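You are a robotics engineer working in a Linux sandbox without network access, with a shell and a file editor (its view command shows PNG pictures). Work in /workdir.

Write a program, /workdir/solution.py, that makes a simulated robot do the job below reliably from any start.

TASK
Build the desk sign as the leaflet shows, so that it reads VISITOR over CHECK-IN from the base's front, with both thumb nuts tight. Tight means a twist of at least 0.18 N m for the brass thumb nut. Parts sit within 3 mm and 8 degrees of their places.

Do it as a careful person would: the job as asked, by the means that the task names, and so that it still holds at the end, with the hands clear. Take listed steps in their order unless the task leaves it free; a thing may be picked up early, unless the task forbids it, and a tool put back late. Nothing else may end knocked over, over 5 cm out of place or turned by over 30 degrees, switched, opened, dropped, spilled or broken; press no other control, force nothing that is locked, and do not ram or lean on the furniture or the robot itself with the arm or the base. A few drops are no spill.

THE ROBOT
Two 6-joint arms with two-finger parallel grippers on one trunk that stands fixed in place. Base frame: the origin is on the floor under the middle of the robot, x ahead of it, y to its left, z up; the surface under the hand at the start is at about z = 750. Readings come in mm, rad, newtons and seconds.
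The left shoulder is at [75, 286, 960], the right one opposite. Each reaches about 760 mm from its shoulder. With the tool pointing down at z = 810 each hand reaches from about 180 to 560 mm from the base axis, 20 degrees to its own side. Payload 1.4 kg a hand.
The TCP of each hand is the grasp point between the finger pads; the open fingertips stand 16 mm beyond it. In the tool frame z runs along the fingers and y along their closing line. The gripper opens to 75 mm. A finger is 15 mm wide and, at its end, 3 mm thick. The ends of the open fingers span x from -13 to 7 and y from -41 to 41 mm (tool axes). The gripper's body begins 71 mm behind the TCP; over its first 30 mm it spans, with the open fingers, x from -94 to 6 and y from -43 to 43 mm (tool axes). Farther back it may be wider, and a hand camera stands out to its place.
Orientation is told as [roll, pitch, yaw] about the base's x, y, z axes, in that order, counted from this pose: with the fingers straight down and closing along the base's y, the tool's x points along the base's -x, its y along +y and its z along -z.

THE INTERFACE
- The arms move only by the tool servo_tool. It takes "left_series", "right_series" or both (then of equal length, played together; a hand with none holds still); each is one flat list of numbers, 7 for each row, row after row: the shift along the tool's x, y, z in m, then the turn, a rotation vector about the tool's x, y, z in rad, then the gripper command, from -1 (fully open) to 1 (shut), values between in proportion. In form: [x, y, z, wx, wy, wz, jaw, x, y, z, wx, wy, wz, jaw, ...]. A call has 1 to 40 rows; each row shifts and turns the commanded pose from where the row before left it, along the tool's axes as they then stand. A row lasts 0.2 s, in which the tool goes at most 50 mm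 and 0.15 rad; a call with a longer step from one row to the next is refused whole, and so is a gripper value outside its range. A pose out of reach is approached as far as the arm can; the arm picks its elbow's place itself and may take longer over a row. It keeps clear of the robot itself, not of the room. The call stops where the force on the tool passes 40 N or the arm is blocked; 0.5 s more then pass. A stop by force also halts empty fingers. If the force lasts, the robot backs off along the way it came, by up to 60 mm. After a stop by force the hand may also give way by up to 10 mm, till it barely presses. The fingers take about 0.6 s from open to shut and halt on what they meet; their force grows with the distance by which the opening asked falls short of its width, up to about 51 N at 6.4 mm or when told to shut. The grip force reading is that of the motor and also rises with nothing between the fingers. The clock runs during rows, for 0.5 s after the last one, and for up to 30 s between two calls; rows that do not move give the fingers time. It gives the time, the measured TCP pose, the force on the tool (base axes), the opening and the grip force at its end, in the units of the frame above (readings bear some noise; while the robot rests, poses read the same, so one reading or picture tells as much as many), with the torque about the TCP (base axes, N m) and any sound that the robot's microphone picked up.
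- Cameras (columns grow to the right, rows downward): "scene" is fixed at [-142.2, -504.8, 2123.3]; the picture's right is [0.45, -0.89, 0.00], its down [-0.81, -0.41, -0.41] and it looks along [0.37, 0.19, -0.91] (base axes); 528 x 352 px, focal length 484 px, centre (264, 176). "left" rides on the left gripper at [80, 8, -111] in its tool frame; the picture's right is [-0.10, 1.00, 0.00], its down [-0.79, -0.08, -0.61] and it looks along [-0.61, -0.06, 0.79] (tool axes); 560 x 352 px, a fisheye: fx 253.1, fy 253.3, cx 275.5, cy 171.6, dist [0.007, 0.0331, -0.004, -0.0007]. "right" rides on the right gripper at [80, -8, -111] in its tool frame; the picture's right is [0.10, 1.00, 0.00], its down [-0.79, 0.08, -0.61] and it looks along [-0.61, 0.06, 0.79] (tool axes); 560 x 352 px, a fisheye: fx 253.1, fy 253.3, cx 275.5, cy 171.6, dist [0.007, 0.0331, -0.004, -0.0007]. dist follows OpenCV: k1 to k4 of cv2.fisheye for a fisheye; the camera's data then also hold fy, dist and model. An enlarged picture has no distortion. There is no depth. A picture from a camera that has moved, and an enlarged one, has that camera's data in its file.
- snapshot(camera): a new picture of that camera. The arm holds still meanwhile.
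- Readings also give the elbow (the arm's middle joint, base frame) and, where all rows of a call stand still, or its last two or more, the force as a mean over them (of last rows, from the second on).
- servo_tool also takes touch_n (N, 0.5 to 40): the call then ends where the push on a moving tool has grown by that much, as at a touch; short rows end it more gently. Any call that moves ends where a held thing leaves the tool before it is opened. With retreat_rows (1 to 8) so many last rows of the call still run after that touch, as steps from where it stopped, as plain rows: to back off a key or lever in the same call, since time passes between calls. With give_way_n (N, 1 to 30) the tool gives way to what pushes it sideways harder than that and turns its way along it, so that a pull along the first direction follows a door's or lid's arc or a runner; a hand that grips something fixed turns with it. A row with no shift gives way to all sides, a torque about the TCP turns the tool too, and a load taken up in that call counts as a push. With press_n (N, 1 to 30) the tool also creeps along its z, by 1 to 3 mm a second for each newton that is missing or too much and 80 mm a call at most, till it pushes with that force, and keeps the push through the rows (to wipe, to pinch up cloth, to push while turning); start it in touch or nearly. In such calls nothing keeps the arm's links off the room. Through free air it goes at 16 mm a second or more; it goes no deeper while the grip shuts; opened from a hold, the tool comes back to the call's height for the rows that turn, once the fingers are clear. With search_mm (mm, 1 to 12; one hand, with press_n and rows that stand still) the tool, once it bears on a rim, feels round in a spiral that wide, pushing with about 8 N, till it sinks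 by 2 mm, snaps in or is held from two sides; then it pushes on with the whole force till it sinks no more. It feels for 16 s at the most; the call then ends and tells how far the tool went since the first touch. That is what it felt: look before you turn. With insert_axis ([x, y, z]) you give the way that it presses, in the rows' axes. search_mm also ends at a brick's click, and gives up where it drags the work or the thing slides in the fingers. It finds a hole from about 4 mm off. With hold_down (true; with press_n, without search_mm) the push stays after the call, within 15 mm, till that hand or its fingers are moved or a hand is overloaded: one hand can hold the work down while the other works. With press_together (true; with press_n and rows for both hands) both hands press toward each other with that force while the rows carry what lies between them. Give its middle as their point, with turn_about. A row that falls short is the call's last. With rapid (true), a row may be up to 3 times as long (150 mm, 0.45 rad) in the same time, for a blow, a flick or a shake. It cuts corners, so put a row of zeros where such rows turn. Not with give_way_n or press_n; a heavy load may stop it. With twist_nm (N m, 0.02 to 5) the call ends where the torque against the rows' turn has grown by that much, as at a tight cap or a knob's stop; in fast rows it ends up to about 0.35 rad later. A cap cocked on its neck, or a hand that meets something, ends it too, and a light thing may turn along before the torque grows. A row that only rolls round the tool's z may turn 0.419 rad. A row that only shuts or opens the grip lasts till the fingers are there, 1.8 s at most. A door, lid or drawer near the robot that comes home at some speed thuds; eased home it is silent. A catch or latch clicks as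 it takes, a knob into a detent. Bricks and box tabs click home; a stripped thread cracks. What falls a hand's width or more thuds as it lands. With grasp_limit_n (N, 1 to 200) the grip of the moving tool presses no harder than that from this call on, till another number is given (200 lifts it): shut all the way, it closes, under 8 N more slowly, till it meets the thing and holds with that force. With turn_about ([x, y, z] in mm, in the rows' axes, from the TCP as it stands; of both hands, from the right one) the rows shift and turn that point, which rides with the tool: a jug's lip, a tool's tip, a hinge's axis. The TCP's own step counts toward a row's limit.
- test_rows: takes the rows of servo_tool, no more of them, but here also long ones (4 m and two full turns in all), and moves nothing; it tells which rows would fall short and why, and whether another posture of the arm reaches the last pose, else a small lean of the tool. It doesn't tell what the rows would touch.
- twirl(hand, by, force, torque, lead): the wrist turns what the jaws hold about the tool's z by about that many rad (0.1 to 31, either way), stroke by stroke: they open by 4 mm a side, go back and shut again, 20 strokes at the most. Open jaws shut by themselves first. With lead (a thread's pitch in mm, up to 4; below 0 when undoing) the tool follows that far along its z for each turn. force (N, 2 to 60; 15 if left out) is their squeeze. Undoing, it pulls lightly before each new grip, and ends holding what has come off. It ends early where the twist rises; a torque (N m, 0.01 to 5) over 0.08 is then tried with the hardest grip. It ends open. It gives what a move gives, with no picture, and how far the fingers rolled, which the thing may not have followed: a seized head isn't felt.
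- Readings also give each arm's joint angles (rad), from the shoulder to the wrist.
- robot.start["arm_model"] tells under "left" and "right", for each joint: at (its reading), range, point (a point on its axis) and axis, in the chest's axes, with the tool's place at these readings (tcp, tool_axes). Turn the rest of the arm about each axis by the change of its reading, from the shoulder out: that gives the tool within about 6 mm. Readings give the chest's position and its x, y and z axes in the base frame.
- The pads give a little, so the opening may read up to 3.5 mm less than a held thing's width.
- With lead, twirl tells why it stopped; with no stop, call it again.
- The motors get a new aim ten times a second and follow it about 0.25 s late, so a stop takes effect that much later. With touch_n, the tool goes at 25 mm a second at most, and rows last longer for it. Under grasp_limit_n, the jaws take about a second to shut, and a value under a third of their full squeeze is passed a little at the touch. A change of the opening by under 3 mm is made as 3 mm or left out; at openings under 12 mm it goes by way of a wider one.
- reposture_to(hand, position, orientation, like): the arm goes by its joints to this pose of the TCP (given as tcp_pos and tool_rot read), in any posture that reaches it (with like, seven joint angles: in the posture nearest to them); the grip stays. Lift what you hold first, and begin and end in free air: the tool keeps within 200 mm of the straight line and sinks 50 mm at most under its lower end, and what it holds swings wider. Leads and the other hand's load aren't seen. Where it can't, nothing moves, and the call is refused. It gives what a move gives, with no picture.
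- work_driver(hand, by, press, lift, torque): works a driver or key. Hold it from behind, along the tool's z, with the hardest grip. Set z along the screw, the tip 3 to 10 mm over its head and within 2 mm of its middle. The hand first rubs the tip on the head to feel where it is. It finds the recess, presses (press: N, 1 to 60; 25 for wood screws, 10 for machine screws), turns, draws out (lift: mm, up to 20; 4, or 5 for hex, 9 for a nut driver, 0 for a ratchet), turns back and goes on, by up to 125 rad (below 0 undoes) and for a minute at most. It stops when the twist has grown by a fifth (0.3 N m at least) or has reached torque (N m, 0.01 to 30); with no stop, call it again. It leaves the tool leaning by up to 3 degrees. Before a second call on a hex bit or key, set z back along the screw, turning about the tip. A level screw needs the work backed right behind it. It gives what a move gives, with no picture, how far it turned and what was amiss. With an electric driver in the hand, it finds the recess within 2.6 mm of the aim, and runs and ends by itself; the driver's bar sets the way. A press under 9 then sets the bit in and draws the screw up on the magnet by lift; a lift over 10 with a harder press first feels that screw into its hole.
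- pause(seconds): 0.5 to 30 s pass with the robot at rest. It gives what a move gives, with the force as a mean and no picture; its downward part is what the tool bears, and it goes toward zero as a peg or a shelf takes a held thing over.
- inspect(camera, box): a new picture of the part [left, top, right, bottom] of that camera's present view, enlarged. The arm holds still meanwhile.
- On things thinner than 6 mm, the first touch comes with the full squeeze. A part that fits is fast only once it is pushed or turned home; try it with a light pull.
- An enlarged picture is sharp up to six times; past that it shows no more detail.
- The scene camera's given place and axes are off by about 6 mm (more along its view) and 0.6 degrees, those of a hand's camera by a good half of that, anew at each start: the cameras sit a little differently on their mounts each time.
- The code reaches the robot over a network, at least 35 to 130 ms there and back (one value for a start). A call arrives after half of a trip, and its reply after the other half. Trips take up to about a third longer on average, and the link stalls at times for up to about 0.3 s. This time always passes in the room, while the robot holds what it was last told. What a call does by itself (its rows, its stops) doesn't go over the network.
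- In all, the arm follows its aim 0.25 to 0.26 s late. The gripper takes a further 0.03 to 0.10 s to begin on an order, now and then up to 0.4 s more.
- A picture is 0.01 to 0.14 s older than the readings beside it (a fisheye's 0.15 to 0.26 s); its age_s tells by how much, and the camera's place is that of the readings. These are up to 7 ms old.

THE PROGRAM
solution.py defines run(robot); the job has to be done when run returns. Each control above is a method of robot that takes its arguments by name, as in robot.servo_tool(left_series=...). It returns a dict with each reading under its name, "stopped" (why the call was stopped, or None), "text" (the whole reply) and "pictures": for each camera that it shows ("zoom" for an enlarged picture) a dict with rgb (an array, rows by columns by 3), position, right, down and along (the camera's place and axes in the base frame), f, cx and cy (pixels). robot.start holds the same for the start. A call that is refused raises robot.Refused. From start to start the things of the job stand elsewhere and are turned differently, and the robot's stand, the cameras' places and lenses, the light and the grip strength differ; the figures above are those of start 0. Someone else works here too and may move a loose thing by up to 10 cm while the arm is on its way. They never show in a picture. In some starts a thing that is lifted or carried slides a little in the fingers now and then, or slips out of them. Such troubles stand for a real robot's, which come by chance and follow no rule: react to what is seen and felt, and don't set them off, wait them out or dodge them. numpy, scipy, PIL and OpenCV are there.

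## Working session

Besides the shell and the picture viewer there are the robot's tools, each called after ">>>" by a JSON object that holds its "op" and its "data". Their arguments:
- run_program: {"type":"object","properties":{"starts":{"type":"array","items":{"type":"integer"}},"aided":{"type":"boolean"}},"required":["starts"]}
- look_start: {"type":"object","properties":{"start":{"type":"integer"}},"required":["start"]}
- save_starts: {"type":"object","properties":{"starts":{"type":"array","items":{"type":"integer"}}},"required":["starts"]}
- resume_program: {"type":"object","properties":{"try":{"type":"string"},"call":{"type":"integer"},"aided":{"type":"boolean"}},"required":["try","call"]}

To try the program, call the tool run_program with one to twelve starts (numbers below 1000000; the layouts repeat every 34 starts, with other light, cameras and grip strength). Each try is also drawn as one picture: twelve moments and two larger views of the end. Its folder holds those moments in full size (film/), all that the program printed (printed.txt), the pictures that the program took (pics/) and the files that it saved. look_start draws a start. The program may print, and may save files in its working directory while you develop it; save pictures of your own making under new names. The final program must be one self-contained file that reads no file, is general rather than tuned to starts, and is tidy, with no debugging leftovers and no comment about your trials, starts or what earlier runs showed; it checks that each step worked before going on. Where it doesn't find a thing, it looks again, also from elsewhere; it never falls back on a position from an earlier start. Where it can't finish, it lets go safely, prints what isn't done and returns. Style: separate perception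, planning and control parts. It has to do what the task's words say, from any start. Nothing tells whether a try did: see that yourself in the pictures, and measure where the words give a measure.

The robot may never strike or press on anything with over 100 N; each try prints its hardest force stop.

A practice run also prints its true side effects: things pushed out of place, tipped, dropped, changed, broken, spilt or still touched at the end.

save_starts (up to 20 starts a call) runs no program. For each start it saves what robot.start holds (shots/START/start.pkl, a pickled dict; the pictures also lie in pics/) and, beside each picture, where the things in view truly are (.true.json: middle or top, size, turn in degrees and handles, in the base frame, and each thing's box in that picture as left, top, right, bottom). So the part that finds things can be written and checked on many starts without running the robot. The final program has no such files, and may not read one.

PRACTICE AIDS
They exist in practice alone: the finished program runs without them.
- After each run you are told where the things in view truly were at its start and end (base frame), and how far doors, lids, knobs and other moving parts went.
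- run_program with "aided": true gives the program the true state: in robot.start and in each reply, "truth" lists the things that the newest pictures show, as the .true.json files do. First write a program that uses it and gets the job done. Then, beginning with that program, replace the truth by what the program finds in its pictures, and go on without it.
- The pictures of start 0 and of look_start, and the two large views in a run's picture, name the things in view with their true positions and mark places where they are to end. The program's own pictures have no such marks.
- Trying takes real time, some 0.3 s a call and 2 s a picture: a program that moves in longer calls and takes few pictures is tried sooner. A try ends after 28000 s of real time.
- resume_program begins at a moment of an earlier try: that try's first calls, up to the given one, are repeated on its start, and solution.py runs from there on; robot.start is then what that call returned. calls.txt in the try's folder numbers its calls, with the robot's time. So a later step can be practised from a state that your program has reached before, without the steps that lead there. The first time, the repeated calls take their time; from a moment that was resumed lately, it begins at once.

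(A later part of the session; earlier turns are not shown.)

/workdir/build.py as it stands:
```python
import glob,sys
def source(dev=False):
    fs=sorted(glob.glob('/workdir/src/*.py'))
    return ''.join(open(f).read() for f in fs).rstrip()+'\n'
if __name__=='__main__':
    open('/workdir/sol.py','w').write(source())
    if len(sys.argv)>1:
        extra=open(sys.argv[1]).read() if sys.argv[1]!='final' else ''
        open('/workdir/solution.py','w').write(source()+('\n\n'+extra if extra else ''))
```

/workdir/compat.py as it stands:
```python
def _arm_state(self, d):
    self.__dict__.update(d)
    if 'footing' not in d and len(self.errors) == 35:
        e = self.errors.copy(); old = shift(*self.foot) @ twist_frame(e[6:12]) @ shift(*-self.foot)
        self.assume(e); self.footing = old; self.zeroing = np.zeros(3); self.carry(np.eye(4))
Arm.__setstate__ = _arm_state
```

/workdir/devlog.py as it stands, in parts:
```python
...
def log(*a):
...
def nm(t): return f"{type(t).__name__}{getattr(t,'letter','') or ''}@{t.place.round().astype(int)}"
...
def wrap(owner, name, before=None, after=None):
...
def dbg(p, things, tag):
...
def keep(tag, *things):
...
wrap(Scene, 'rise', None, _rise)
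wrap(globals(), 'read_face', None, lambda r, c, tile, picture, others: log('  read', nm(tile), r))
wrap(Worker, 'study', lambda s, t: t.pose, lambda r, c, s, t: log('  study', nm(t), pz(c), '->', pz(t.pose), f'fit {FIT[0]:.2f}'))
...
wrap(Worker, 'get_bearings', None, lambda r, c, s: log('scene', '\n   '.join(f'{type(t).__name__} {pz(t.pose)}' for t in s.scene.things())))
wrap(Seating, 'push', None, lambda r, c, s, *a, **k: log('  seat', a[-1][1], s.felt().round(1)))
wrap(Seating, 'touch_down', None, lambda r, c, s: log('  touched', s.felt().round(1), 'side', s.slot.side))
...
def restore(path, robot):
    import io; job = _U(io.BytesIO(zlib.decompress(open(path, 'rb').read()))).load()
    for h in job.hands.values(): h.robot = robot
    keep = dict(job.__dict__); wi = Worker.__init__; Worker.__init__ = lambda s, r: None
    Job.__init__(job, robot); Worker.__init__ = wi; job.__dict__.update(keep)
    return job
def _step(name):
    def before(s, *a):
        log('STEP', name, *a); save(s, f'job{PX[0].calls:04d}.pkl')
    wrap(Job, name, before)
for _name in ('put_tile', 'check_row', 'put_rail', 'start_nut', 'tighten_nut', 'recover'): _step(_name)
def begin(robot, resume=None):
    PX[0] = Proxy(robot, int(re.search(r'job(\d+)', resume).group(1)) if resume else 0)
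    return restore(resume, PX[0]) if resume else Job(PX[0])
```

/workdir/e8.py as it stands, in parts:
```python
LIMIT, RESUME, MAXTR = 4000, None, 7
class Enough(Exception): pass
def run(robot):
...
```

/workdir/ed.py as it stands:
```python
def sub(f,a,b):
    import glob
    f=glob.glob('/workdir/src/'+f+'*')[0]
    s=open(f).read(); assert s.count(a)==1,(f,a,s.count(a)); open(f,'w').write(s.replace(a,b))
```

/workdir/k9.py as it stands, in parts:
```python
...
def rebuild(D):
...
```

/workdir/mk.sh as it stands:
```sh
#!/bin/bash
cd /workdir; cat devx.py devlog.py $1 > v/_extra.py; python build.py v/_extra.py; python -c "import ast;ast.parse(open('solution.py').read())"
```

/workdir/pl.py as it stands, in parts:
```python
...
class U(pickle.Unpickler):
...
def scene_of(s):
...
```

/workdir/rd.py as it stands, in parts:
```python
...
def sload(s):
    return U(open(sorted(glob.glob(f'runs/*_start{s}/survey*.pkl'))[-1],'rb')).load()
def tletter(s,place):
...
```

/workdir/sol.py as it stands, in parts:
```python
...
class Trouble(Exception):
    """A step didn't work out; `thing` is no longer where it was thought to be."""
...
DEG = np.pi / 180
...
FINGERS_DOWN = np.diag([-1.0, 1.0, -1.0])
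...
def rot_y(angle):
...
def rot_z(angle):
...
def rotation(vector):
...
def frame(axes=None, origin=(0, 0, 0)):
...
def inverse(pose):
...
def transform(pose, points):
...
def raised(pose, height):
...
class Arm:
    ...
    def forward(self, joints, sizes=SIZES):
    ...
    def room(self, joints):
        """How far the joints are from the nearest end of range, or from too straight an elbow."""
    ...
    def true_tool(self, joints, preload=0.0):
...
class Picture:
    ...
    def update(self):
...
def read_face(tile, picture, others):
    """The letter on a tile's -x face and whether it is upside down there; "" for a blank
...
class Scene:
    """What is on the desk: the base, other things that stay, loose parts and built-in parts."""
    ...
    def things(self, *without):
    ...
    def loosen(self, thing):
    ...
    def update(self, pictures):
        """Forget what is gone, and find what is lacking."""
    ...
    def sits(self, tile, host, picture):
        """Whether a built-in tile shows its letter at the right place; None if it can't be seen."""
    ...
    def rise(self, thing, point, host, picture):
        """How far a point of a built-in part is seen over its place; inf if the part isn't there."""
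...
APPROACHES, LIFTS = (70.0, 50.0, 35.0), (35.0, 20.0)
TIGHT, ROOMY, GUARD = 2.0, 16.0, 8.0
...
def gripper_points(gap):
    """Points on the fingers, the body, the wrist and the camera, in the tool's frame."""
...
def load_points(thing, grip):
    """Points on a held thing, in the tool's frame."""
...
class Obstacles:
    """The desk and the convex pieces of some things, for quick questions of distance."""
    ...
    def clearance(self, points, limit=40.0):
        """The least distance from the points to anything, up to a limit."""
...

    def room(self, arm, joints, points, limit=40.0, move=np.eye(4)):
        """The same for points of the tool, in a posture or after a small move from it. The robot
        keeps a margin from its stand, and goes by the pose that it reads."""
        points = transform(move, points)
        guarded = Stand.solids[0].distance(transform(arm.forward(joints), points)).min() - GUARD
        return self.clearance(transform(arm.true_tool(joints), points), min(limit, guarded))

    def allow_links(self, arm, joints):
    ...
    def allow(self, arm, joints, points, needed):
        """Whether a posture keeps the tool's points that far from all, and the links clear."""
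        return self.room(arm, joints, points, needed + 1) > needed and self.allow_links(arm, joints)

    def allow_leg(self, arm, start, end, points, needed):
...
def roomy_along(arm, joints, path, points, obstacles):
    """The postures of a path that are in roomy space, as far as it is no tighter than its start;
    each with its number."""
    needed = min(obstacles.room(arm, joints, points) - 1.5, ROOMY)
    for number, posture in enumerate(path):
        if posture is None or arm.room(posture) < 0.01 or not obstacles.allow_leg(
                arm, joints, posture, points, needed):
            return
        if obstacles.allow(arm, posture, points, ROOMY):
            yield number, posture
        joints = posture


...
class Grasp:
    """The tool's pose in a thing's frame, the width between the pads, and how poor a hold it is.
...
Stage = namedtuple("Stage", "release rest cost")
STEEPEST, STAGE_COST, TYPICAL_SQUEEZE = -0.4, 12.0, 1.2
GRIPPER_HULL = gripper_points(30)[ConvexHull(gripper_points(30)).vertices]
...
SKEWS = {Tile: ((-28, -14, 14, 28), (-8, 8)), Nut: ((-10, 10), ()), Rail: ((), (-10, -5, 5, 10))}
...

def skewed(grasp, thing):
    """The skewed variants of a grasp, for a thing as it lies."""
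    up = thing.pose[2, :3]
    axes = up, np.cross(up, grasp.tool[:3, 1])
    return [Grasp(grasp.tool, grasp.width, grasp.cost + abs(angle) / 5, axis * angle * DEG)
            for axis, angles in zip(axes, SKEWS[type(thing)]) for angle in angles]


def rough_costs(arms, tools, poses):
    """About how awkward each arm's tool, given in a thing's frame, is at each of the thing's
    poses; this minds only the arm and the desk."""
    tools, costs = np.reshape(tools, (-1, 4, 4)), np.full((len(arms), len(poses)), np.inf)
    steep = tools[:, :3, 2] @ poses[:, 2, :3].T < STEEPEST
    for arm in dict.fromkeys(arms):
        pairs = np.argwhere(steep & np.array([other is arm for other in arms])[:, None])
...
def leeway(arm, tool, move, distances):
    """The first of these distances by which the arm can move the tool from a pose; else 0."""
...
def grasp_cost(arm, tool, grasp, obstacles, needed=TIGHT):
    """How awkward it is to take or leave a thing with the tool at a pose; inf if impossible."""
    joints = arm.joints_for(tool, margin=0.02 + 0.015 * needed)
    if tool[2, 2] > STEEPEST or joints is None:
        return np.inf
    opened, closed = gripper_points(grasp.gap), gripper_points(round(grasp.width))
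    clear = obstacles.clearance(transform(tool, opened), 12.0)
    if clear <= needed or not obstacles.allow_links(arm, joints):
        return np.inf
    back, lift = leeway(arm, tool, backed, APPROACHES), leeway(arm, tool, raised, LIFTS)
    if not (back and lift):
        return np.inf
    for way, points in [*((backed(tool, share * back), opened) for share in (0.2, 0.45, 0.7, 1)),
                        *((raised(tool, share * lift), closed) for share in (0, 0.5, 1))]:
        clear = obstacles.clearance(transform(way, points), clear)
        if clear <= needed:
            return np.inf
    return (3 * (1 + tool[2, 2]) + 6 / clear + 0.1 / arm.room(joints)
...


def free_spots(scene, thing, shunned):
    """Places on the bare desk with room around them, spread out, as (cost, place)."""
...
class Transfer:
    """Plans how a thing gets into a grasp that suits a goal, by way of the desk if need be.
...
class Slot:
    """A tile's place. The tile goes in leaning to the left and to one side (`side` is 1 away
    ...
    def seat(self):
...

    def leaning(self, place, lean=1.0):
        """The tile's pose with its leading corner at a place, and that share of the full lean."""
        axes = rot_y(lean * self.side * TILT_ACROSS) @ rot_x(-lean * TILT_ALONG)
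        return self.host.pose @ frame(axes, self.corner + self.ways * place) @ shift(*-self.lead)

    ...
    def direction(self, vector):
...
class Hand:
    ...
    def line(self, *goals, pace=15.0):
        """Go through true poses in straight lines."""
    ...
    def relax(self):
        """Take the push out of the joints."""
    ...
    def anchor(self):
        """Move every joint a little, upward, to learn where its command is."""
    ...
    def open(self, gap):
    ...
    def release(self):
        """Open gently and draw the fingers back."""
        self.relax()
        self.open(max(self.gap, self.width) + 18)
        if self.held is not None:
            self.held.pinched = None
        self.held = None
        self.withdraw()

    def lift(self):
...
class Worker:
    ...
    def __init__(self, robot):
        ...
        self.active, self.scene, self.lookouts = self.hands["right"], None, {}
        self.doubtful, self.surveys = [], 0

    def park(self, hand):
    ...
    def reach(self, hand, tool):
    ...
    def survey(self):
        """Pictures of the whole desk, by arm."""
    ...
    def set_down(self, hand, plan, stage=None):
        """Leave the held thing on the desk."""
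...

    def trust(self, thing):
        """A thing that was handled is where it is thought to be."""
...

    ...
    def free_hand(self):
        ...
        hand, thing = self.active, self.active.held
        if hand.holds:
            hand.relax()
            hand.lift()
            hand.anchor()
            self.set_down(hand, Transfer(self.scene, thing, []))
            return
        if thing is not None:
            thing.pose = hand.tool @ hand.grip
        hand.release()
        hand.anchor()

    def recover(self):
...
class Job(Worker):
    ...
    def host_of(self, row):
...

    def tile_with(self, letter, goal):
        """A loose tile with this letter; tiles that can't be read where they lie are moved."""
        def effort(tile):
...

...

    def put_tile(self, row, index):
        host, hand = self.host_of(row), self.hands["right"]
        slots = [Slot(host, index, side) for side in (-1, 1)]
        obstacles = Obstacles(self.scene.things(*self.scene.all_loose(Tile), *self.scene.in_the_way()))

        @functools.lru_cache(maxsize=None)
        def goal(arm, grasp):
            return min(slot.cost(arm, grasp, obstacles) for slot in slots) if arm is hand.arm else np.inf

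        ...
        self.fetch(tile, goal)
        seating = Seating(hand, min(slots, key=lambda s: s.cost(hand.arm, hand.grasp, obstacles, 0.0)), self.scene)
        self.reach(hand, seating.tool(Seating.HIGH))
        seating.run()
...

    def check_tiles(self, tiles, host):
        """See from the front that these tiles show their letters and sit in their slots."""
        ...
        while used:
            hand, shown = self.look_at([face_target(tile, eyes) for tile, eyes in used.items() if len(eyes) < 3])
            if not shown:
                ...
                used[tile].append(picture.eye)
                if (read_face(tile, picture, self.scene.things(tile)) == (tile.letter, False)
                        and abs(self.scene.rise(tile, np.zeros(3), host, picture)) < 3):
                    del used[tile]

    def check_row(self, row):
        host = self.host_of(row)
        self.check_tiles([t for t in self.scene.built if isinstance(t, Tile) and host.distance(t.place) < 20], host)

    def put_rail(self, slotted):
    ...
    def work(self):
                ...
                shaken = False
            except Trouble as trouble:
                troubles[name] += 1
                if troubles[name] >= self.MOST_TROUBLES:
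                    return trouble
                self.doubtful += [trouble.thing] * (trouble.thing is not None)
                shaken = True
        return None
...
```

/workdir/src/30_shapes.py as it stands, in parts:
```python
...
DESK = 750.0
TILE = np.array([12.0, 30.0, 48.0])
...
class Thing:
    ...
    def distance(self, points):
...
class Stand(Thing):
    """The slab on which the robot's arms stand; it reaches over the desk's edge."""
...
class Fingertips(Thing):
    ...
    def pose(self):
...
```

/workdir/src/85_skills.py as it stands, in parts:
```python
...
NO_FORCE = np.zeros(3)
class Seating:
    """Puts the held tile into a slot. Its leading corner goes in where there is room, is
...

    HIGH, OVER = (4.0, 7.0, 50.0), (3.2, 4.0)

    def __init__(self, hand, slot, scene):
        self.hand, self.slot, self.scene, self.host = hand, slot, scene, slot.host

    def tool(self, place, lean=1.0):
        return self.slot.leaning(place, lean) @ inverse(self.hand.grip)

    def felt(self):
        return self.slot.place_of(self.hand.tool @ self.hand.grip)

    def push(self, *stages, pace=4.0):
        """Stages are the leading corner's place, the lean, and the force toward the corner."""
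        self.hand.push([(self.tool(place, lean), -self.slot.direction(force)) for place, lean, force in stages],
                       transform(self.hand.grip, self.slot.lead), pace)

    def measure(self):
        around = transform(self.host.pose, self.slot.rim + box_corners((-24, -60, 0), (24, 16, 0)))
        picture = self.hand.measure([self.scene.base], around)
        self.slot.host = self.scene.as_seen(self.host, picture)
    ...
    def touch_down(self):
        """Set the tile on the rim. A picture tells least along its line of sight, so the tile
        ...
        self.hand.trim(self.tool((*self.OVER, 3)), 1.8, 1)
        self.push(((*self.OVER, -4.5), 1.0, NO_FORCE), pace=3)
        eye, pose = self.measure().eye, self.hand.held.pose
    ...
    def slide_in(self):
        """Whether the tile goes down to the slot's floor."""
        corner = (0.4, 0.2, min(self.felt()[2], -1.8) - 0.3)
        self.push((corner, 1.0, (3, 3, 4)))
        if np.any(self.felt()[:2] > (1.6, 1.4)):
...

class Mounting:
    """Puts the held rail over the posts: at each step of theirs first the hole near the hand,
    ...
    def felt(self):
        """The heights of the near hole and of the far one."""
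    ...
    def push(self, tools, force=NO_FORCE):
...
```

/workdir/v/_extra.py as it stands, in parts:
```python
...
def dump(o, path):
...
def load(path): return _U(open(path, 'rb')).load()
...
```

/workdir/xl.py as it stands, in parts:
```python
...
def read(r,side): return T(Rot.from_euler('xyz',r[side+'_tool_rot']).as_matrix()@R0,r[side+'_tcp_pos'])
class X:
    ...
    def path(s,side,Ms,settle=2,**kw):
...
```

```bash
cd /workdir; cat > /tmp/p2.py <<'E'
from ed import sub
sub('70','''    def room(self, arm, joints, points, limit=40.0, move=np.eye(4)):
        """The same for points of the tool, in a posture or after a small move from it. The robot
        keeps a margin from its stand, and goes by the pose that it reads."""
        points = transform(move, points)
        guarded = Stand.solids[0].distance(transform(arm.forward(joints), points)).min() - GUARD
        return self.clearance(transform(arm.true_tool(joints), points), min(limit, guarded))
''','''    def room(self, tool, read, points, limit=40.0):
        """The same for points of a tool. The robot itself keeps a margin from its stand, and in
        that goes by the pose that it reads."""
        guarded = Stand.solids[0].distance(transform(read, points)).min() - GUARD
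        return self.clearance(transform(tool, points), min(limit, guarded))
''')
sub('70','''        return self.room(arm, joints, points, needed + 1) > needed and self.allow_links(arm, joints)
''','''        return (self.room(arm.true_tool(joints), arm.forward(joints), points, needed + 1) > needed
                and self.allow_links(arm, joints))
''')
sub('70','''obstacles.room(arm, joints, points) - 1.5''','''obstacles.room(arm.true_tool(joints), arm.forward(joints), points) - 1.5''')
sub('75','''    clear = obstacles.clearance(transform(tool, opened), 12.0)
''','''    reading = arm.forward(joints) @ inverse(tool)
    clear = obstacles.room(tool, reading @ tool, opened, 12.0)
''')
sub('75','''        clear = obstacles.clearance(transform(way, points), clear)
''','''        clear = obstacles.room(way, reading @ way, points, clear)
''')
sub('75','''def skewed(grasp, thing):
    """The skewed variants of a grasp, for a thing as it lies."""
    up = thing.pose[2, :3]
    axes = up, np.cross(up, grasp.tool[:3, 1])
    return [Grasp(grasp.tool, grasp.width, grasp.cost + abs(angle) / 5, axis * angle * DEG)
            for axis, angles in zip(axes, SKEWS[type(thing)]) for angle in angles]
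''','''def skewed(grasp, thing):
    """The skewed variants of a grasp, for a thing as it lies. The pads square a tile only if
    they pinch its faces; else it stays as it is, held by two edges."""
    def variant(skew):
        cost, tool = grasp.cost + np.linalg.norm(skew) / (5 * DEG), frame(rotation(skew)) @ grasp.tool
        if isinstance(thing, Tile) and grasp.width > TILE[0]:
            return Grasp(tool, np.abs(tool[:3, 1]) @ np.minimum(TILE, np.where(
                np.abs(grasp.tool[:3, 1]) > 0.9, np.inf, PAD_LENGTH)), cost + 2)
        return Grasp(grasp.tool, grasp.width, cost, skew)

    up = thing.pose[2, :3]
    axes = up, np.cross(up, grasp.tool[:3, 1])
    return [variant(axis * angle * DEG) for axis, angles in zip(axes, SKEWS[type(thing)]) for angle in angles]
''')
sub('75','''STEEPEST, STAGE_COST, TYPICAL_SQUEEZE = -0.4, 12.0, 1.2''','''STEEPEST, STAGE_COST, TYPICAL_SQUEEZE, PAD_LENGTH = -0.4, 12.0, 1.2, 18.0''')
sub('75','''    def leaning(self, place, lean=1.0):
        """The tile's pose with its leading corner at a place, and that share of the full lean."""
        axes = rot_y(''','''    def leaning(self, place, lean=1.0, swing=0.0):
        """The tile's pose with its leading corner at a place, and that share of the full lean."""
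        axes = rot_z(swing) @ rot_y(''')
sub('85','''    HIGH, OVER = (4.0, 7.0, 50.0), (3.2, 4.0)

    def __init__(self, hand, slot, scene):
        self.hand, self.slot, self.scene, self.host = hand, slot, scene, slot.host

    def tool(self, place, lean=1.0):
        return self.slot.leaning(place, lean) @ inverse(self.hand.grip)
''','''    HIGH, OVER = (4.0, 7.0, 50.0), (3.2, 4.0)

    def __init__(self, hand, host, index, scene):
        self.hand, self.host, self.scene = hand, host, scene
        self.tries = {Slot(host, index, side): 0 for side in (-1, 1)}
        self.choose_side()

    def choose_side(self):
        """Lean to the side that has failed less often, or else to the handier one."""
        obstacles = Obstacles(self.scene.things(self.hand.held))
        costs = {slot: slot.cost(self.hand.arm, self.hand.grasp, obstacles, 0.0) + 50 * count
                 for slot, count in self.tries.items()}
        self.slot = min(costs, key=costs.get)
        if np.isinf(costs[self.slot]):
            raise Trouble("the tile has turned in the fingers")

    def tool(self, place, lean=1.0, swing=0.0):
        return self.slot.leaning(place, lean, swing) @ inverse(self.hand.grip)
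''')
sub('85','''        """Stages are the leading corner's place, the lean, and the force toward the corner."""
        self.hand.push([(self.tool(place, lean), -self.slot.direction(force)) for place, lean, force in stages],
''','''        """Stages are the force toward the corner, the leading corner's place, lean and swing."""
        self.hand.push([(self.tool(*pose), -self.slot.direction(force)) for force, *pose in stages],
''')
sub('85','''self.push(((*self.OVER, -4.5), 1.0, NO_FORCE), pace=3)''','''self.push((NO_FORCE, (*self.OVER, -4.5), 1.0), pace=3)''')
s=open('src/85_skills.py').read()
a=s.index('        self.push((corner, 1.0, (3, 3, 4)))'); b=s.index('class Mounting')
s=s[:a]+'''        self.push(((3, 3, 4), corner, 1.0))
        if np.any(self.felt()[:2] > (1.6, 1.4)):
            self.push(((4.5, 4.5, 3), corner, 1.0))
        if np.any(self.felt()[:2] < (-3.5, -4.5)):
            return False
        self.push(((2.3, 2.3, 4), (0.7, 0.3, -4.5), 0.8), ((1.7, 1.7, 5.5), (0.5, 0.3, -6), 0.55),
                  ((1.5, 1.5, 7), (0.3, 0.2, -7), 0.3), pace=5)
        if self.felt()[2] > -5.5:
            self.push(*(((0, 0.5, 6), (0.6, 0.3, -7), 0.3, swing * DEG) for swing in (3, -3, 0)), pace=2.5)
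        if self.felt()[2] > -4.5:
            return False
        self.push(((0, 0, 5), (0.5, 0.5, -7), 0.0), pace=6)
        return self.felt()[2] < -5.5

    def run(self):
        for _ in range(4):
            self.measure()
            side = self.slot.side
            self.choose_side()
            if self.slot.side != side:
                self.hand.line(self.tool(self.HIGH))
                self.measure()
            self.touch_down()
            if self.slide_in():
                return
            self.tries[self.slot] += 1
            self.hand.relax()
            self.hand.line(raised(self.hand.tool, 18), pace=6)
            self.hand.line(self.tool(self.HIGH))
        raise Trouble("the tile doesn't go into its slot")


'''+s[b:]
open('src/85_skills.py','w').write(s)
sub('95','''        seating = Seating(hand, min(slots, key=lambda s: s.cost(hand.arm, hand.grasp, obstacles, 0.0)), self.scene)
''','''        seating = Seating(hand, host, index, self.scene)
''')
sub('95','''        slots = [Slot(host, index, side) for side in (-1, 1)]
''','''        slots = [Slot(host, index, side) for side in (-1, 1)]
        for tile in self.tiles_in(host):
            if (tile.place - slots[0].seat[:3, 3]) @ host.pose[:3, 1] < 0:
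                self.scene.loosen(tile)
''')
sub('95','''                if (read_face(tile, picture, self.scene.things(tile)) == (tile.letter, False)
                        and abs(self.scene.rise(tile, np.zeros(3), host, picture)) < 3):
                    del used[tile]

    def check_row(self, row):
        host = self.host_of(row)
        self.check_tiles([t for t in self.scene.built if isinstance(t, Tile) and host.distance(t.place) < 20], host)
''','''                sits = self.scene.sits(tile, host, picture)
                used[tile] += [picture.eye] * (sits is False)
                if sits:
                    del used[tile]

    def check_row(self, row):
        self.check_tiles(self.tiles_in(self.host_of(row)), self.host_of(row))
''')
sub('95','''for tile, eyes in used.items() if len(eyes) < 3])''','''for tile, eyes in used.items() if len(eyes) < 5])''')
sub('95','''    def tile_with(self, letter, goal):''','''    def tiles_in(self, host):
        seats = np.array([Slot(host, index).seat[:3, 3] for index in range(len(host.row))])
        return [thing for thing in self.scene.built if np.linalg.norm(seats - thing.place, axis=1).min() < 5]

    def tile_with(self, letter, goal):''')
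sub('95','''            except Trouble as trouble:
                troubles[name] += 1
                if troubles[name] >= self.MOST_TROUBLES:
                    return trouble
                self.doubtful += [trouble.thing] * (trouble.thing is not None)
''','''            except Exception as trouble:
                troubles[name] += 1
                if troubles[name] >= self.MOST_TROUBLES:
                    return trouble
                self.doubtful += filter(None, [getattr(trouble, "thing", None)])
''')
sub('95','''            except Trouble as trouble:
                print(f"The {hand.side}''','''            except Exception as trouble:
                print(f"The {hand.side}''')
sub('90','''    def trust(self, thing):''','''    def lay_down(self, hand):
        """Leave the held thing on the bare desk, however it then comes to lie."""
        thing, grasp = hand.held, hand.grasp
        points = np.r_[gripper_points(grasp.gap), load_points(thing, hand.grip)]
        obstacles = Obstacles(self.scene.things(thing))
        axes = grasp.tool[:3, :3] if isinstance(thing, Rail) else FINGERS_DOWN
        for (_, spot), yaw in itertools.product(free_spots(self.scene, thing, ()), np.arange(0, 360, 30) * DEG):
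            tool = frame(rot_z(yaw) @ axes, spot)
            tool = raised(tool, DESK + 8 - transform(tool, points)[:, 2].min())
            if obstacles.clearance(transform(tool, points)) > 7 and grasp_cost(hand.arm, tool, grasp, obstacles) < np.inf:
                self.reach(hand, raised(tool, leeway(hand.arm, tool, raised, LIFTS)))
                hand.line(raised(tool, -7), pace=4)
                thing.pose = hand.tool @ hand.grip
                return hand.release()
        raise Trouble(f"there is no place for {thing.name}")

    def trust(self, thing):''')
sub('90','''        if hand.holds:
            hand.relax()
            hand.lift()
            hand.anchor()
            self.set_down(hand, Transfer(self.scene, thing, []))
            return
        if thing is not None:
            thing.pose = hand.tool @ hand.grip
        hand.release()
        hand.anchor()
''','''        if not hand.holds:
            if thing is not None:
                thing.pose = hand.tool @ hand.grip
            hand.release()
            hand.anchor()
        elif self.stuck_with is thing:
            self.lay_down(hand)
        else:
            self.stuck_with = thing
            hand.relax()
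            hand.lift()
            hand.anchor()
            self.set_down(hand, Transfer(self.scene, thing, []))
        self.stuck_with = None
''')
sub('90','''        self.doubtful, self.surveys = [], 0
''','''        self.doubtful, self.stuck_with, self.surveys = [], None, 0
''')
sub('80','''        self.open(max(self.gap, self.width) + 18)
        if self.held is not None:
            self.held.pinched = None
        self.held = None
''','''        if self.jaw == 1:
            self.open(self.gap + 19)
        if self.held is not None:
            self.held.pinched = None
        self.held = None
''')
E
python /tmp/p2.py; python build.py
python - <<'E'
import re
s=open('/workdir/devlog.py').read()
s=s.replace("log('  seat', a[-1][1], s.felt().round(1))","log('  seat', a[-1][2], 'W' * (len(a[-1]) > 3), s.felt().round(1))")
s=s.replace("wrap(globals(), 'read_face'","""def _sits(r, c, self, thing, host, picture):
    log(f'  sits {nm(thing)} {r} {OFF[0]}')
    if not r: keep('sits', self, thing, host, picture); dbg(picture, [thing, host], 'sits')
OFF = [0]
wrap(globals(), 'letter_offset', None, lambda r, *a: OFF.__setitem__(0, r))
wrap(Scene, 'sits', None, _sits)
wrap(Worker, 'lay_down', lambda s, h: log(' LAY DOWN'))
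wrap(globals(), 'read_face'""")
s=s.replace("""    wrap(Job, name, before)
""","""    wrap(Job, name, before)
    f = getattr(Job, name)
    def g(*a):
        try: return f(*a)
        except Trouble: raise
        except Exception: log('ERROR', traceback.format_exc()); print(traceback.format_exc()[-400:]); raise
    setattr(Job, name, g)
""").replace("for _name in ('put_tile',","for _name in ('put_tile',")
s=s.replace("job.__dict__.update(keep)\n","job.__dict__.update(keep); job.__dict__.setdefault('stuck_with', None)\n")
open('/workdir/devlog.py','w').write(s)
s=open('/workdir/e8.py').read().replace("class Enough(Exception)","class Enough(BaseException)"); open('/workdir/e8.py','w').write(s)
E
sed -n 60,200p pl2.py; cat pl.py | head -30
```

```text
            for k in range(5):
                h=w.fetch(tile,goal)
                if h: break
            else: raise Trouble('loop')
            if k>1: print('   ',l,k+1,'fetches')
            g=h[1]; sl=slots[np.argmin(costs(g))]
            w.go(R,R.joints_for(sl.leaning(Seating.HIGH)@g.tool,margin=0),w.pts,tile,'slot'); w.q[R]=R.joints_for(backed(sl.seat@g.tool,APPROACH))
          except (Trouble,ValueError) as e: print('    FAIL',l,e,tile.place,tile.pose[2,:3])
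          sc.build_in(tile,Slot(host,i).seat)
        rail=[r for r in sc.all_loose(Rail) if r.slotted==slotted][0]; ob=Obstacles(sc.things(rail))
        try:
            for k in range(3):
                h=w.fetch(rail,lambda a,g:rail_cost(a,g,rail,sc.base,ob) if a is R else np.inf)
                if h: break
            g=h[1]; w.go(R,R.joints_for(sc.base.pose@shift(-30,0,POST_TIP+30)@g.tool,margin=0),w.pts,rail,'rail'); w.q[R]=R.joints_for(backed(sc.base.pose@shift(0,0,rail.seat)@g.tool,APPROACH))
        except Trouble as e: print('    FAIL',e)
        sc.build_in(rail,sc.base.pose@shift(0,0,rail.seat)); host=rail
    for post in Base.posts:
        tip=transform(sc.base.pose,(*post,POST_TIP))
        if not sc.all_loose(Nut): print('   no nut'); continue
        nut=min(sc.all_loose(Nut),key=lambda n:np.linalg.norm(n.place-tip))
        try:
            for k in range(5):
                nut.pose=nut.pose_like(nut.pose); h=w.fetch(nut,lambda a,g:nut_cost(a,g,tip))
                if h: break
            else: raise Trouble('loop')
            a,g=h; Y=starting_yaws(a,tip,g.tool); q=a.joints_for(frame(rot_z(Y[0]),tip+(NUT_HOVER+8)*UP)@g.tool); w.go(a,q,w.pts,nut,'nut'); TT=turning_tool(a,tip); w.q[a]=q
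            print('    nut',k+1,a.side,round(g.tool[0,2],2),len(Y),'|',round(TT[0,2],2),len(stroke_yaws(a,tip,TT,TURNING_HEIGHTS)))
        except Trouble as e: print('    FAIL',e,nut.place,nut.pose[2,:3])
        sc.build_in(nut,sc.base.pose@shift(*post,NUT_SEAT))
    print(f'   fetches {w.n} cpu {w.cpu:.0f} worst {w.worst:.1f} dist {w.dist:.0f}',flush=True)
"""offline planner test on calibrated scenes"""
from off import *
import tr
class U(pickle.Unpickler):
    def find_class(s,m,n): return getattr(sol,n) if hasattr(sol,n) and m in('sol','__main__','solution') else super().find_class(m,n)
def scene_of(s):
    C=U(open(f'cal/cal{s}.pkl','rb')).load(); sc=Scene.__new__(Scene); sc.base=C['base']; sc.trays=C['trays']; sc.built=[]
    sc.loose=[Rail(r.pose,r.slotted) for r in C['rails']]+C['tiles']+C['nuts']
    sc.fixtures=[*sc.trays,find_leaflet(sum(C['pics'].values(),[]),C['base']),C['stand'],*map(sc._cradle_under,sc.all_loose(Rail))]
    sc.extent=ConvexHull(np.concatenate([t.corners for t in [sc.base,*sc.trays,*sc.loose]])[:,:2]).equations
    return sc,C['arms']
def gs(g): 
    z=g.tool[:3,2]; return f"w{g.width:.0f} z{np.round(z,1)} tip{transform(g.tool,(0,0,16)).round()} c{g.cost:.1f}"
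if __name__=='__main__':
  for s in map(int,sys.argv[1:]):
    sc,arms=scene_of(s); R=arms['right']; print(s,sc.base.place)
    for host in (sc.base,[r for r in sc.all_loose(Rail) if r.slotted][0]):
        if host is not sc.base: sc.build_in(host,sc.base.pose@shift(0,0,63.5))
        for i in range(len(host.row)):
            ob=Obstacles([t for t in sc.things() if t not in sc.all_loose(Tile)]); t0=time.time()
            res=sorted([(Slot(host,i,side).cost(R,g,ob)+g.cost,side,round(np.arcsin(g.tool[1,2])/DEG),round(transform(g.tool,(0,0,16))[2])) for g in GRASPS[Tile] for side in (-1,1)])
            print('  ',i,round(time.time()-t0,1),[(round(r[0],1),*r[1:]) for r in res if r[0]<99][:6],sum(r[0]<99 for r in res))
            sc.built.append(Tile(Slot(host,i).seat))
```

```bash
cd /workdir; python - <<'E'
from ed import sub
sub('80','self.open(self.gap + 19)','self.open(self.gap + 18)')
s=open('pl.py').read()
if 'compat' not in s: open('pl.py','w').write(s.replace("import tr\n","import tr\nimport sol as S\nexec(open('/workdir/compat.py').read())\n"))
E
python build.py; ls cal; (NB=1 timeout 500 python pl2.py 0 3 9 18 > v/p1.txt 2>&1 &) ; NB=1 timeout 500 python pl2.py 19 1 4 10 > v/p2.txt 2>&1; sleep 20; cat v/p1.txt v/p2.txt
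```

```text
cal0.pkl
cal1.pkl
cal10.pkl
cal11.pkl
cal12.pkl
cal13.pkl
cal14.pkl
cal15.pkl
cal16.pkl
cal17.pkl
cal18.pkl
cal19.pkl
cal2.pkl
cal20.pkl
cal21.pkl
cal22.pkl
cal3.pkl
cal4.pkl
cal5.pkl
cal6.pkl
cal7.pkl
cal8.pkl
cal9.pkl
Traceback (most recent call last):
  File "/workdir/pl2.py", line 51, in <module>
    sc,arms=scene_of(s); assign(sc,s); R=arms['right']; w=W(sc,arms); print(s,sc.base.place,len(sc.all_loose(Tile)),len(sc.all_loose(Nut)),flush=True)
            ~~~~~~~~^^^
  File "/workdir/pl.py", line 11, in scene_of
    sc.fixtures=[*sc.trays,find_leaflet(sum(C['pics'].values(),[]),C['base']),C['stand'],*map(sc._cradle_under,sc.all_loose(Rail))]
                           ~~~~~~~~~~~~^^^^^^^^^^^^^^^^^^^^^^^^^^^^^^^^^^^^^^
  File "/workdir/sol.py", line 1121, in find_leaflet
    layers = shades(pictures, transform(base.pose, volume), 620.0)
  File "/workdir/sol.py", line 1028, in shades
    seen = picture.shows("open", points)[0] & (((points - picture.eye)**2).sum(-1) < far**2)
           ~~~~~~~~~~~~~^^^^^^^^^^^^^^^^
  File "/workdir/sol.py", line 759, in shows
    return self.shows_at(name, self.project(points))
           ~~~~~~~~~~~~~^^^^^^^^^^^^^^^^^^^^^^^^^^^^
  File "/workdir/sol.py", line 766, in shows_at
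    seen &= self.mask("open")[row, column] > 0
            ~~~~~~~~~^^^^^^^^
  File "/workdir/sol.py", line 735, in mask
    self.masks[name] = getattr(self, "_mask_" + name)().astype(np.uint8)
                       ~~~~~~~~~~~~~~~~~~~~~~~~~~~~~~^^
  File "/workdir/sol.py", line 742, in _mask_open
    free = self.in_frame(pixels, 1) & ~self.behind_gripper(far, 3.0)
                                       ~~~~~~~~~~~~~~~~~~~^^^^^^^^^^
  File "/workdir/sol.py", line 725, in behind_gripper
    eye = self.arm.true_mount[:3, 3]
          ^^^^^^^^^^^^^^^^^^^
AttributeError: 'Arm' object has no attribute 'true_mount'
Traceback (most recent call last):
  File "/workdir/pl2.py", line 51, in <module>
    sc,arms=scene_of(s); assign(sc,s); R=arms['right']; w=W(sc,arms); print(s,sc.base.place,len(sc.all_loose(Tile)),len(sc.all_loose(Nut)),flush=True)
            ~~~~~~~~^^^
  File "/workdir/pl.py", line 11, in scene_of
    sc.fixtures=[*sc.trays,find_leaflet(sum(C['pics'].values(),[]),C['base']),C['stand'],*map(sc._cradle_under,sc.all_loose(Rail))]
                           ~~~~~~~~~~~~^^^^^^^^^^^^^^^^^^^^^^^^^^^^^^^^^^^^^^
  File "/workdir/sol.py", line 1121, in find_leaflet
    layers = shades(pictures, transform(base.pose, volume), 620.0)
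  File "/workdir/sol.py", line 1028, in shades
    seen = picture.shows("open", points)[0] & (((points - picture.eye)**2).sum(-1) < far**2)
           ~~~~~~~~~~~~~^^^^^^^^^^^^^^^^
  File "/workdir/sol.py", line 759, in shows
    return self.shows_at(name, self.project(points))
           ~~~~~~~~~~~~~^^^^^^^^^^^^^^^^^^^^^^^^^^^^
  File "/workdir/sol.py", line 766, in shows_at
    seen &= self.mask("open")[row, column] > 0
            ~~~~~~~~~^^^^^^^^
  File "/workdir/sol.py", line 735, in mask
    self.masks[name] = getattr(self, "_mask_" + name)().astype(np.uint8)
                       ~~~~~~~~~~~~~~~~~~~~~~~~~~~~~~^^
  File "/workdir/sol.py", line 742, in _mask_open
    free = self.in_frame(pixels, 1) & ~self.behind_gripper(far, 3.0)
                                       ~~~~~~~~~~~~~~~~~~~^^^^^^^^^^
  File "/workdir/sol.py", line 725, in behind_gripper
    eye = self.arm.true_mount[:3, 3]
          ^^^^^^^^^^^^^^^^^^^
AttributeError: 'Arm' object has no attribute 'true_mount'
```

```bash
cd /workdir; cat k9.py q15.py compat.py; ls runs/*/survey*.pkl | sed 's/runs.//' | tr '\n' ' '; ls -la runs/007_start0 | head -20; cat sv.py | head -30; df -h /workdir | tail -1
```

```text
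from rd import *
def rebuild(D):
    surveys={}
    for side in ('right','left'):
        arm=D['arms'][side]; arm.assume(Arm.TYPICAL); surveys[arm]=[p for p in D['survey'] if p.arm is arm]
        for p in surveys[arm]: p.wobble=np.zeros(6); p.response=None; p.update()
    return Scene(surveys)
def offs(p,sc):
    out=[]
    for t in sc.all_loose(Tile):
        if np.linalg.norm(t.place-p.eye)<330 and p.shows('open',t.corners)[0].all():
            seen=Tile(t.pose); f=refine(seen,[p],sc.things(t),(6,4,2),spread_along(frame(np.linalg.svd((t.place-p.eye)[None])[2][::-1].T),np.r_[[1e-4]*3,8,8,.01]),900)
            if f>.6: out.append(np.linalg.norm(seen.place-t.place))
    return out
if __name__=='__main__':
  for s in map(int,sys.argv[1:]):
    D=sload(s); t0=time.time(); sc=rebuild(D); dt=time.time()-t0; E={}
    pairs=[(t['centre'][0]+1j*t['centre'][1],(lambda m:m.place[0]+1j*m.place[1])(min(sc.all_loose(Tile),key=lambda m:np.linalg.norm(m.place-t['centre'])))) for t in truth(s) if 'tile' in t['name']]
    a,b=np.array(pairs).T; r=((a-a.mean())*(b-b.mean()).conj()).sum(); k=abs(r)/(abs(a-a.mean())**2).sum(); r/=abs(r); print(s,round(k,4),round(dt),'s; err',np.sort(abs(r*(b-b.mean())-(a-a.mean()))).round(1)[[7,-2,-1]],len(sc.loose))
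    for p,k,h,c,_ in D.get('extra',[]):
        p.preload=preload_of(c,p.joints); p.wobble=np.zeros(6); p.update(); E.setdefault((p.arm.side,k),[]).extend(offs(p,sc))
    print('   ',{k:np.percentile(v,(50,90,100)).round(1) for k,v in E.items()},flush=True)
from q13 import *
a=Arm('right',np.eye(4)); print(a.forward(HOME)[:3,3], a.backward(tool_down((400,-300,940),0,0)))
for s in map(int,sys.argv[1:]):
    D=sload(s); t0=time.time(); sc=rebuild(D); dt=time.time()-t0; G=gauge(s,sc.all_loose(Tile))
    T=sc.all_loose(Tile); err=np.array([min((m.place-t['centre'] for m in T),key=np.linalg.norm) for t in truth(s%34) if 'tile' in t['name']])
    print(s,round(dt),len(T),'mean',err.mean(0).round(1),'max',np.abs(err).max(0).round(1),[a.zeroing.round(1) for a in D['arms'].values()],[((a.errors-a.TYPICAL)/a.SPREAD)[:12].round(1) for a in D['arms'].values()],flush=True)
    pickle.dump((sc,D['arms']),open(f'v/sc{s}.pkl','wb'))
def _arm_state(self, d):
    self.__dict__.update(d)
    if 'footing' not in d and len(self.errors) == 35:
        e = self.errors.copy(); old = shift(*self.foot) @ twist_frame(e[6:12]) @ shift(*-self.foot)
        self.assume(e); self.footing = old; self.zeroing = np.zeros(3); self.carry(np.eye(4))
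Arm.__setstate__ = _arm_state
022_start1/survey.pkl 022_start17/survey.pkl 023_start23/survey.pkl 023_start24/survey.pkl 023_start25/survey.pkl 023_start26/survey.pkl 023_start27/survey.pkl 023_start28/survey.pkl 024_start29/survey0.pkl 024_start30/survey0.pkl 024_start33/survey0.pkl 025_start29/survey0.pkl 025_start3/survey0.pkl 025_start31/survey0.pkl 025_start32/survey0.pkl total 16072
drwxr-xr-x  4 agent agent     4096 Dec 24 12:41 .
drwxr-xr-x 72 agent agent     4096 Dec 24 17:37 ..
-rw-r--r--  1 agent agent      943 Jan  1  1970 calls.txt
-rw-r--r--  1 agent agent 15051420 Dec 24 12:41 data.pkl
drwxr-xr-x  2 agent agent     4096 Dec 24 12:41 film
-rw-r--r--  1 agent agent  1377415 Jan  1  1970 film.png
drwxr-xr-x  2 agent agent     4096 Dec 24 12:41 pics
-rw-r--r--  1 agent agent        0 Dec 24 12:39 printed.txt
-rw-r--r--  1 agent agent      622 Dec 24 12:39 solution.py
import pickle,glob,numpy as np,cv2
def load(s):
    f=sorted(glob.glob(f'/workdir/runs/00[78]_start{s}/data.pkl'))[-1]
    return pickle.load(open(f,'rb'))
if __name__=='__main__':
    import sys
    from mont import mont
    d=load(int(sys.argv[1])); tags=sys.argv[2].split(',')
    mont([p['rgb'][...,::-1] for t in tags for p in d['pics'] if p['tag']==t],'v/a.png',int(sys.argv[3]),float(sys.argv[4]))
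/dev/vda        252G  5.4G   76G   7% /
```

```bash
cd /workdir; ls v/sc*.pkl; mkdir -p sc; cat > mksc.py <<'E'
from k9 import *
for s in map(int,sys.argv[1:]):
    if os.path.exists(f'sc/{s}.pkl'): continue
    try:
        if glob.glob(f'runs/*_start{s}/survey*.pkl'): D=sload(s); sc=rebuild(D); arms=D['arms']
        else:
            arms,pics,_=survey(s); sc=Scene({arms[k]:pics[k] for k in ('right','left')})
    except Exception as e: print(s,repr(e)); continue
    pickle.dump((sc,arms),open(f'sc/{s}.pkl','wb')); print(s,len(sc.loose),flush=True)
E
python - <<'E'
s=open('/workdir/pl.py').read()
a=s.index('def scene_of'); b=s.index('def gs')
open('/workdir/pl.py','w').write(s[:a]+"def scene_of(s):\n    return U(open(f'sc/{s}.pkl','rb')).load()\n"+s[b:])
E
cp v/sc29.pkl sc/29.pkl 2>/dev/null; cp v/sc32.pkl sc/32.pkl; cp v/sc31.pkl sc/31.pkl; cp v/sc3.pkl sc/3.pkl; ls sc
(NB=1 timeout 500 python pl2.py 29 > v/p1.txt 2>&1 &) ; NB=1 timeout 500 python pl2.py 32 > v/p2.txt 2>&1; sleep 10; cat v/p1.txt v/p2.txt
```

```text
v/sc29.pkl
v/sc3.pkl
v/sc30.pkl
v/sc31.pkl
v/sc32.pkl
v/sc33.pkl
29.pkl
3.pkl
31.pkl
32.pkl
29 [ 309.68 -200.37  750.  ] 15 2
    nut 1 right 0.0 29 | 0.0 29
    nut 1 right 0.0 29 | 0.0 29
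   fetches 30 cpu 20 worst 3.6 dist 31913
32 [ 408.42 -299.69  750.  ] 15 2
    nut 1 right 0.0 29 | 0.0 29
    nut 1 right 0.0 29 | 0.0 29
   fetches 28 cpu 15 worst 2.0 dist 22195
```

```bash
cd /workdir; cp sol.py /tmp/sol_snapshot.py; (NB=1 nice -n 19 python mksc.py $(seq 0 33) > v/mksc.txt 2>&1 &); ./mk.sh e8.py
```

```text
(no output)
```

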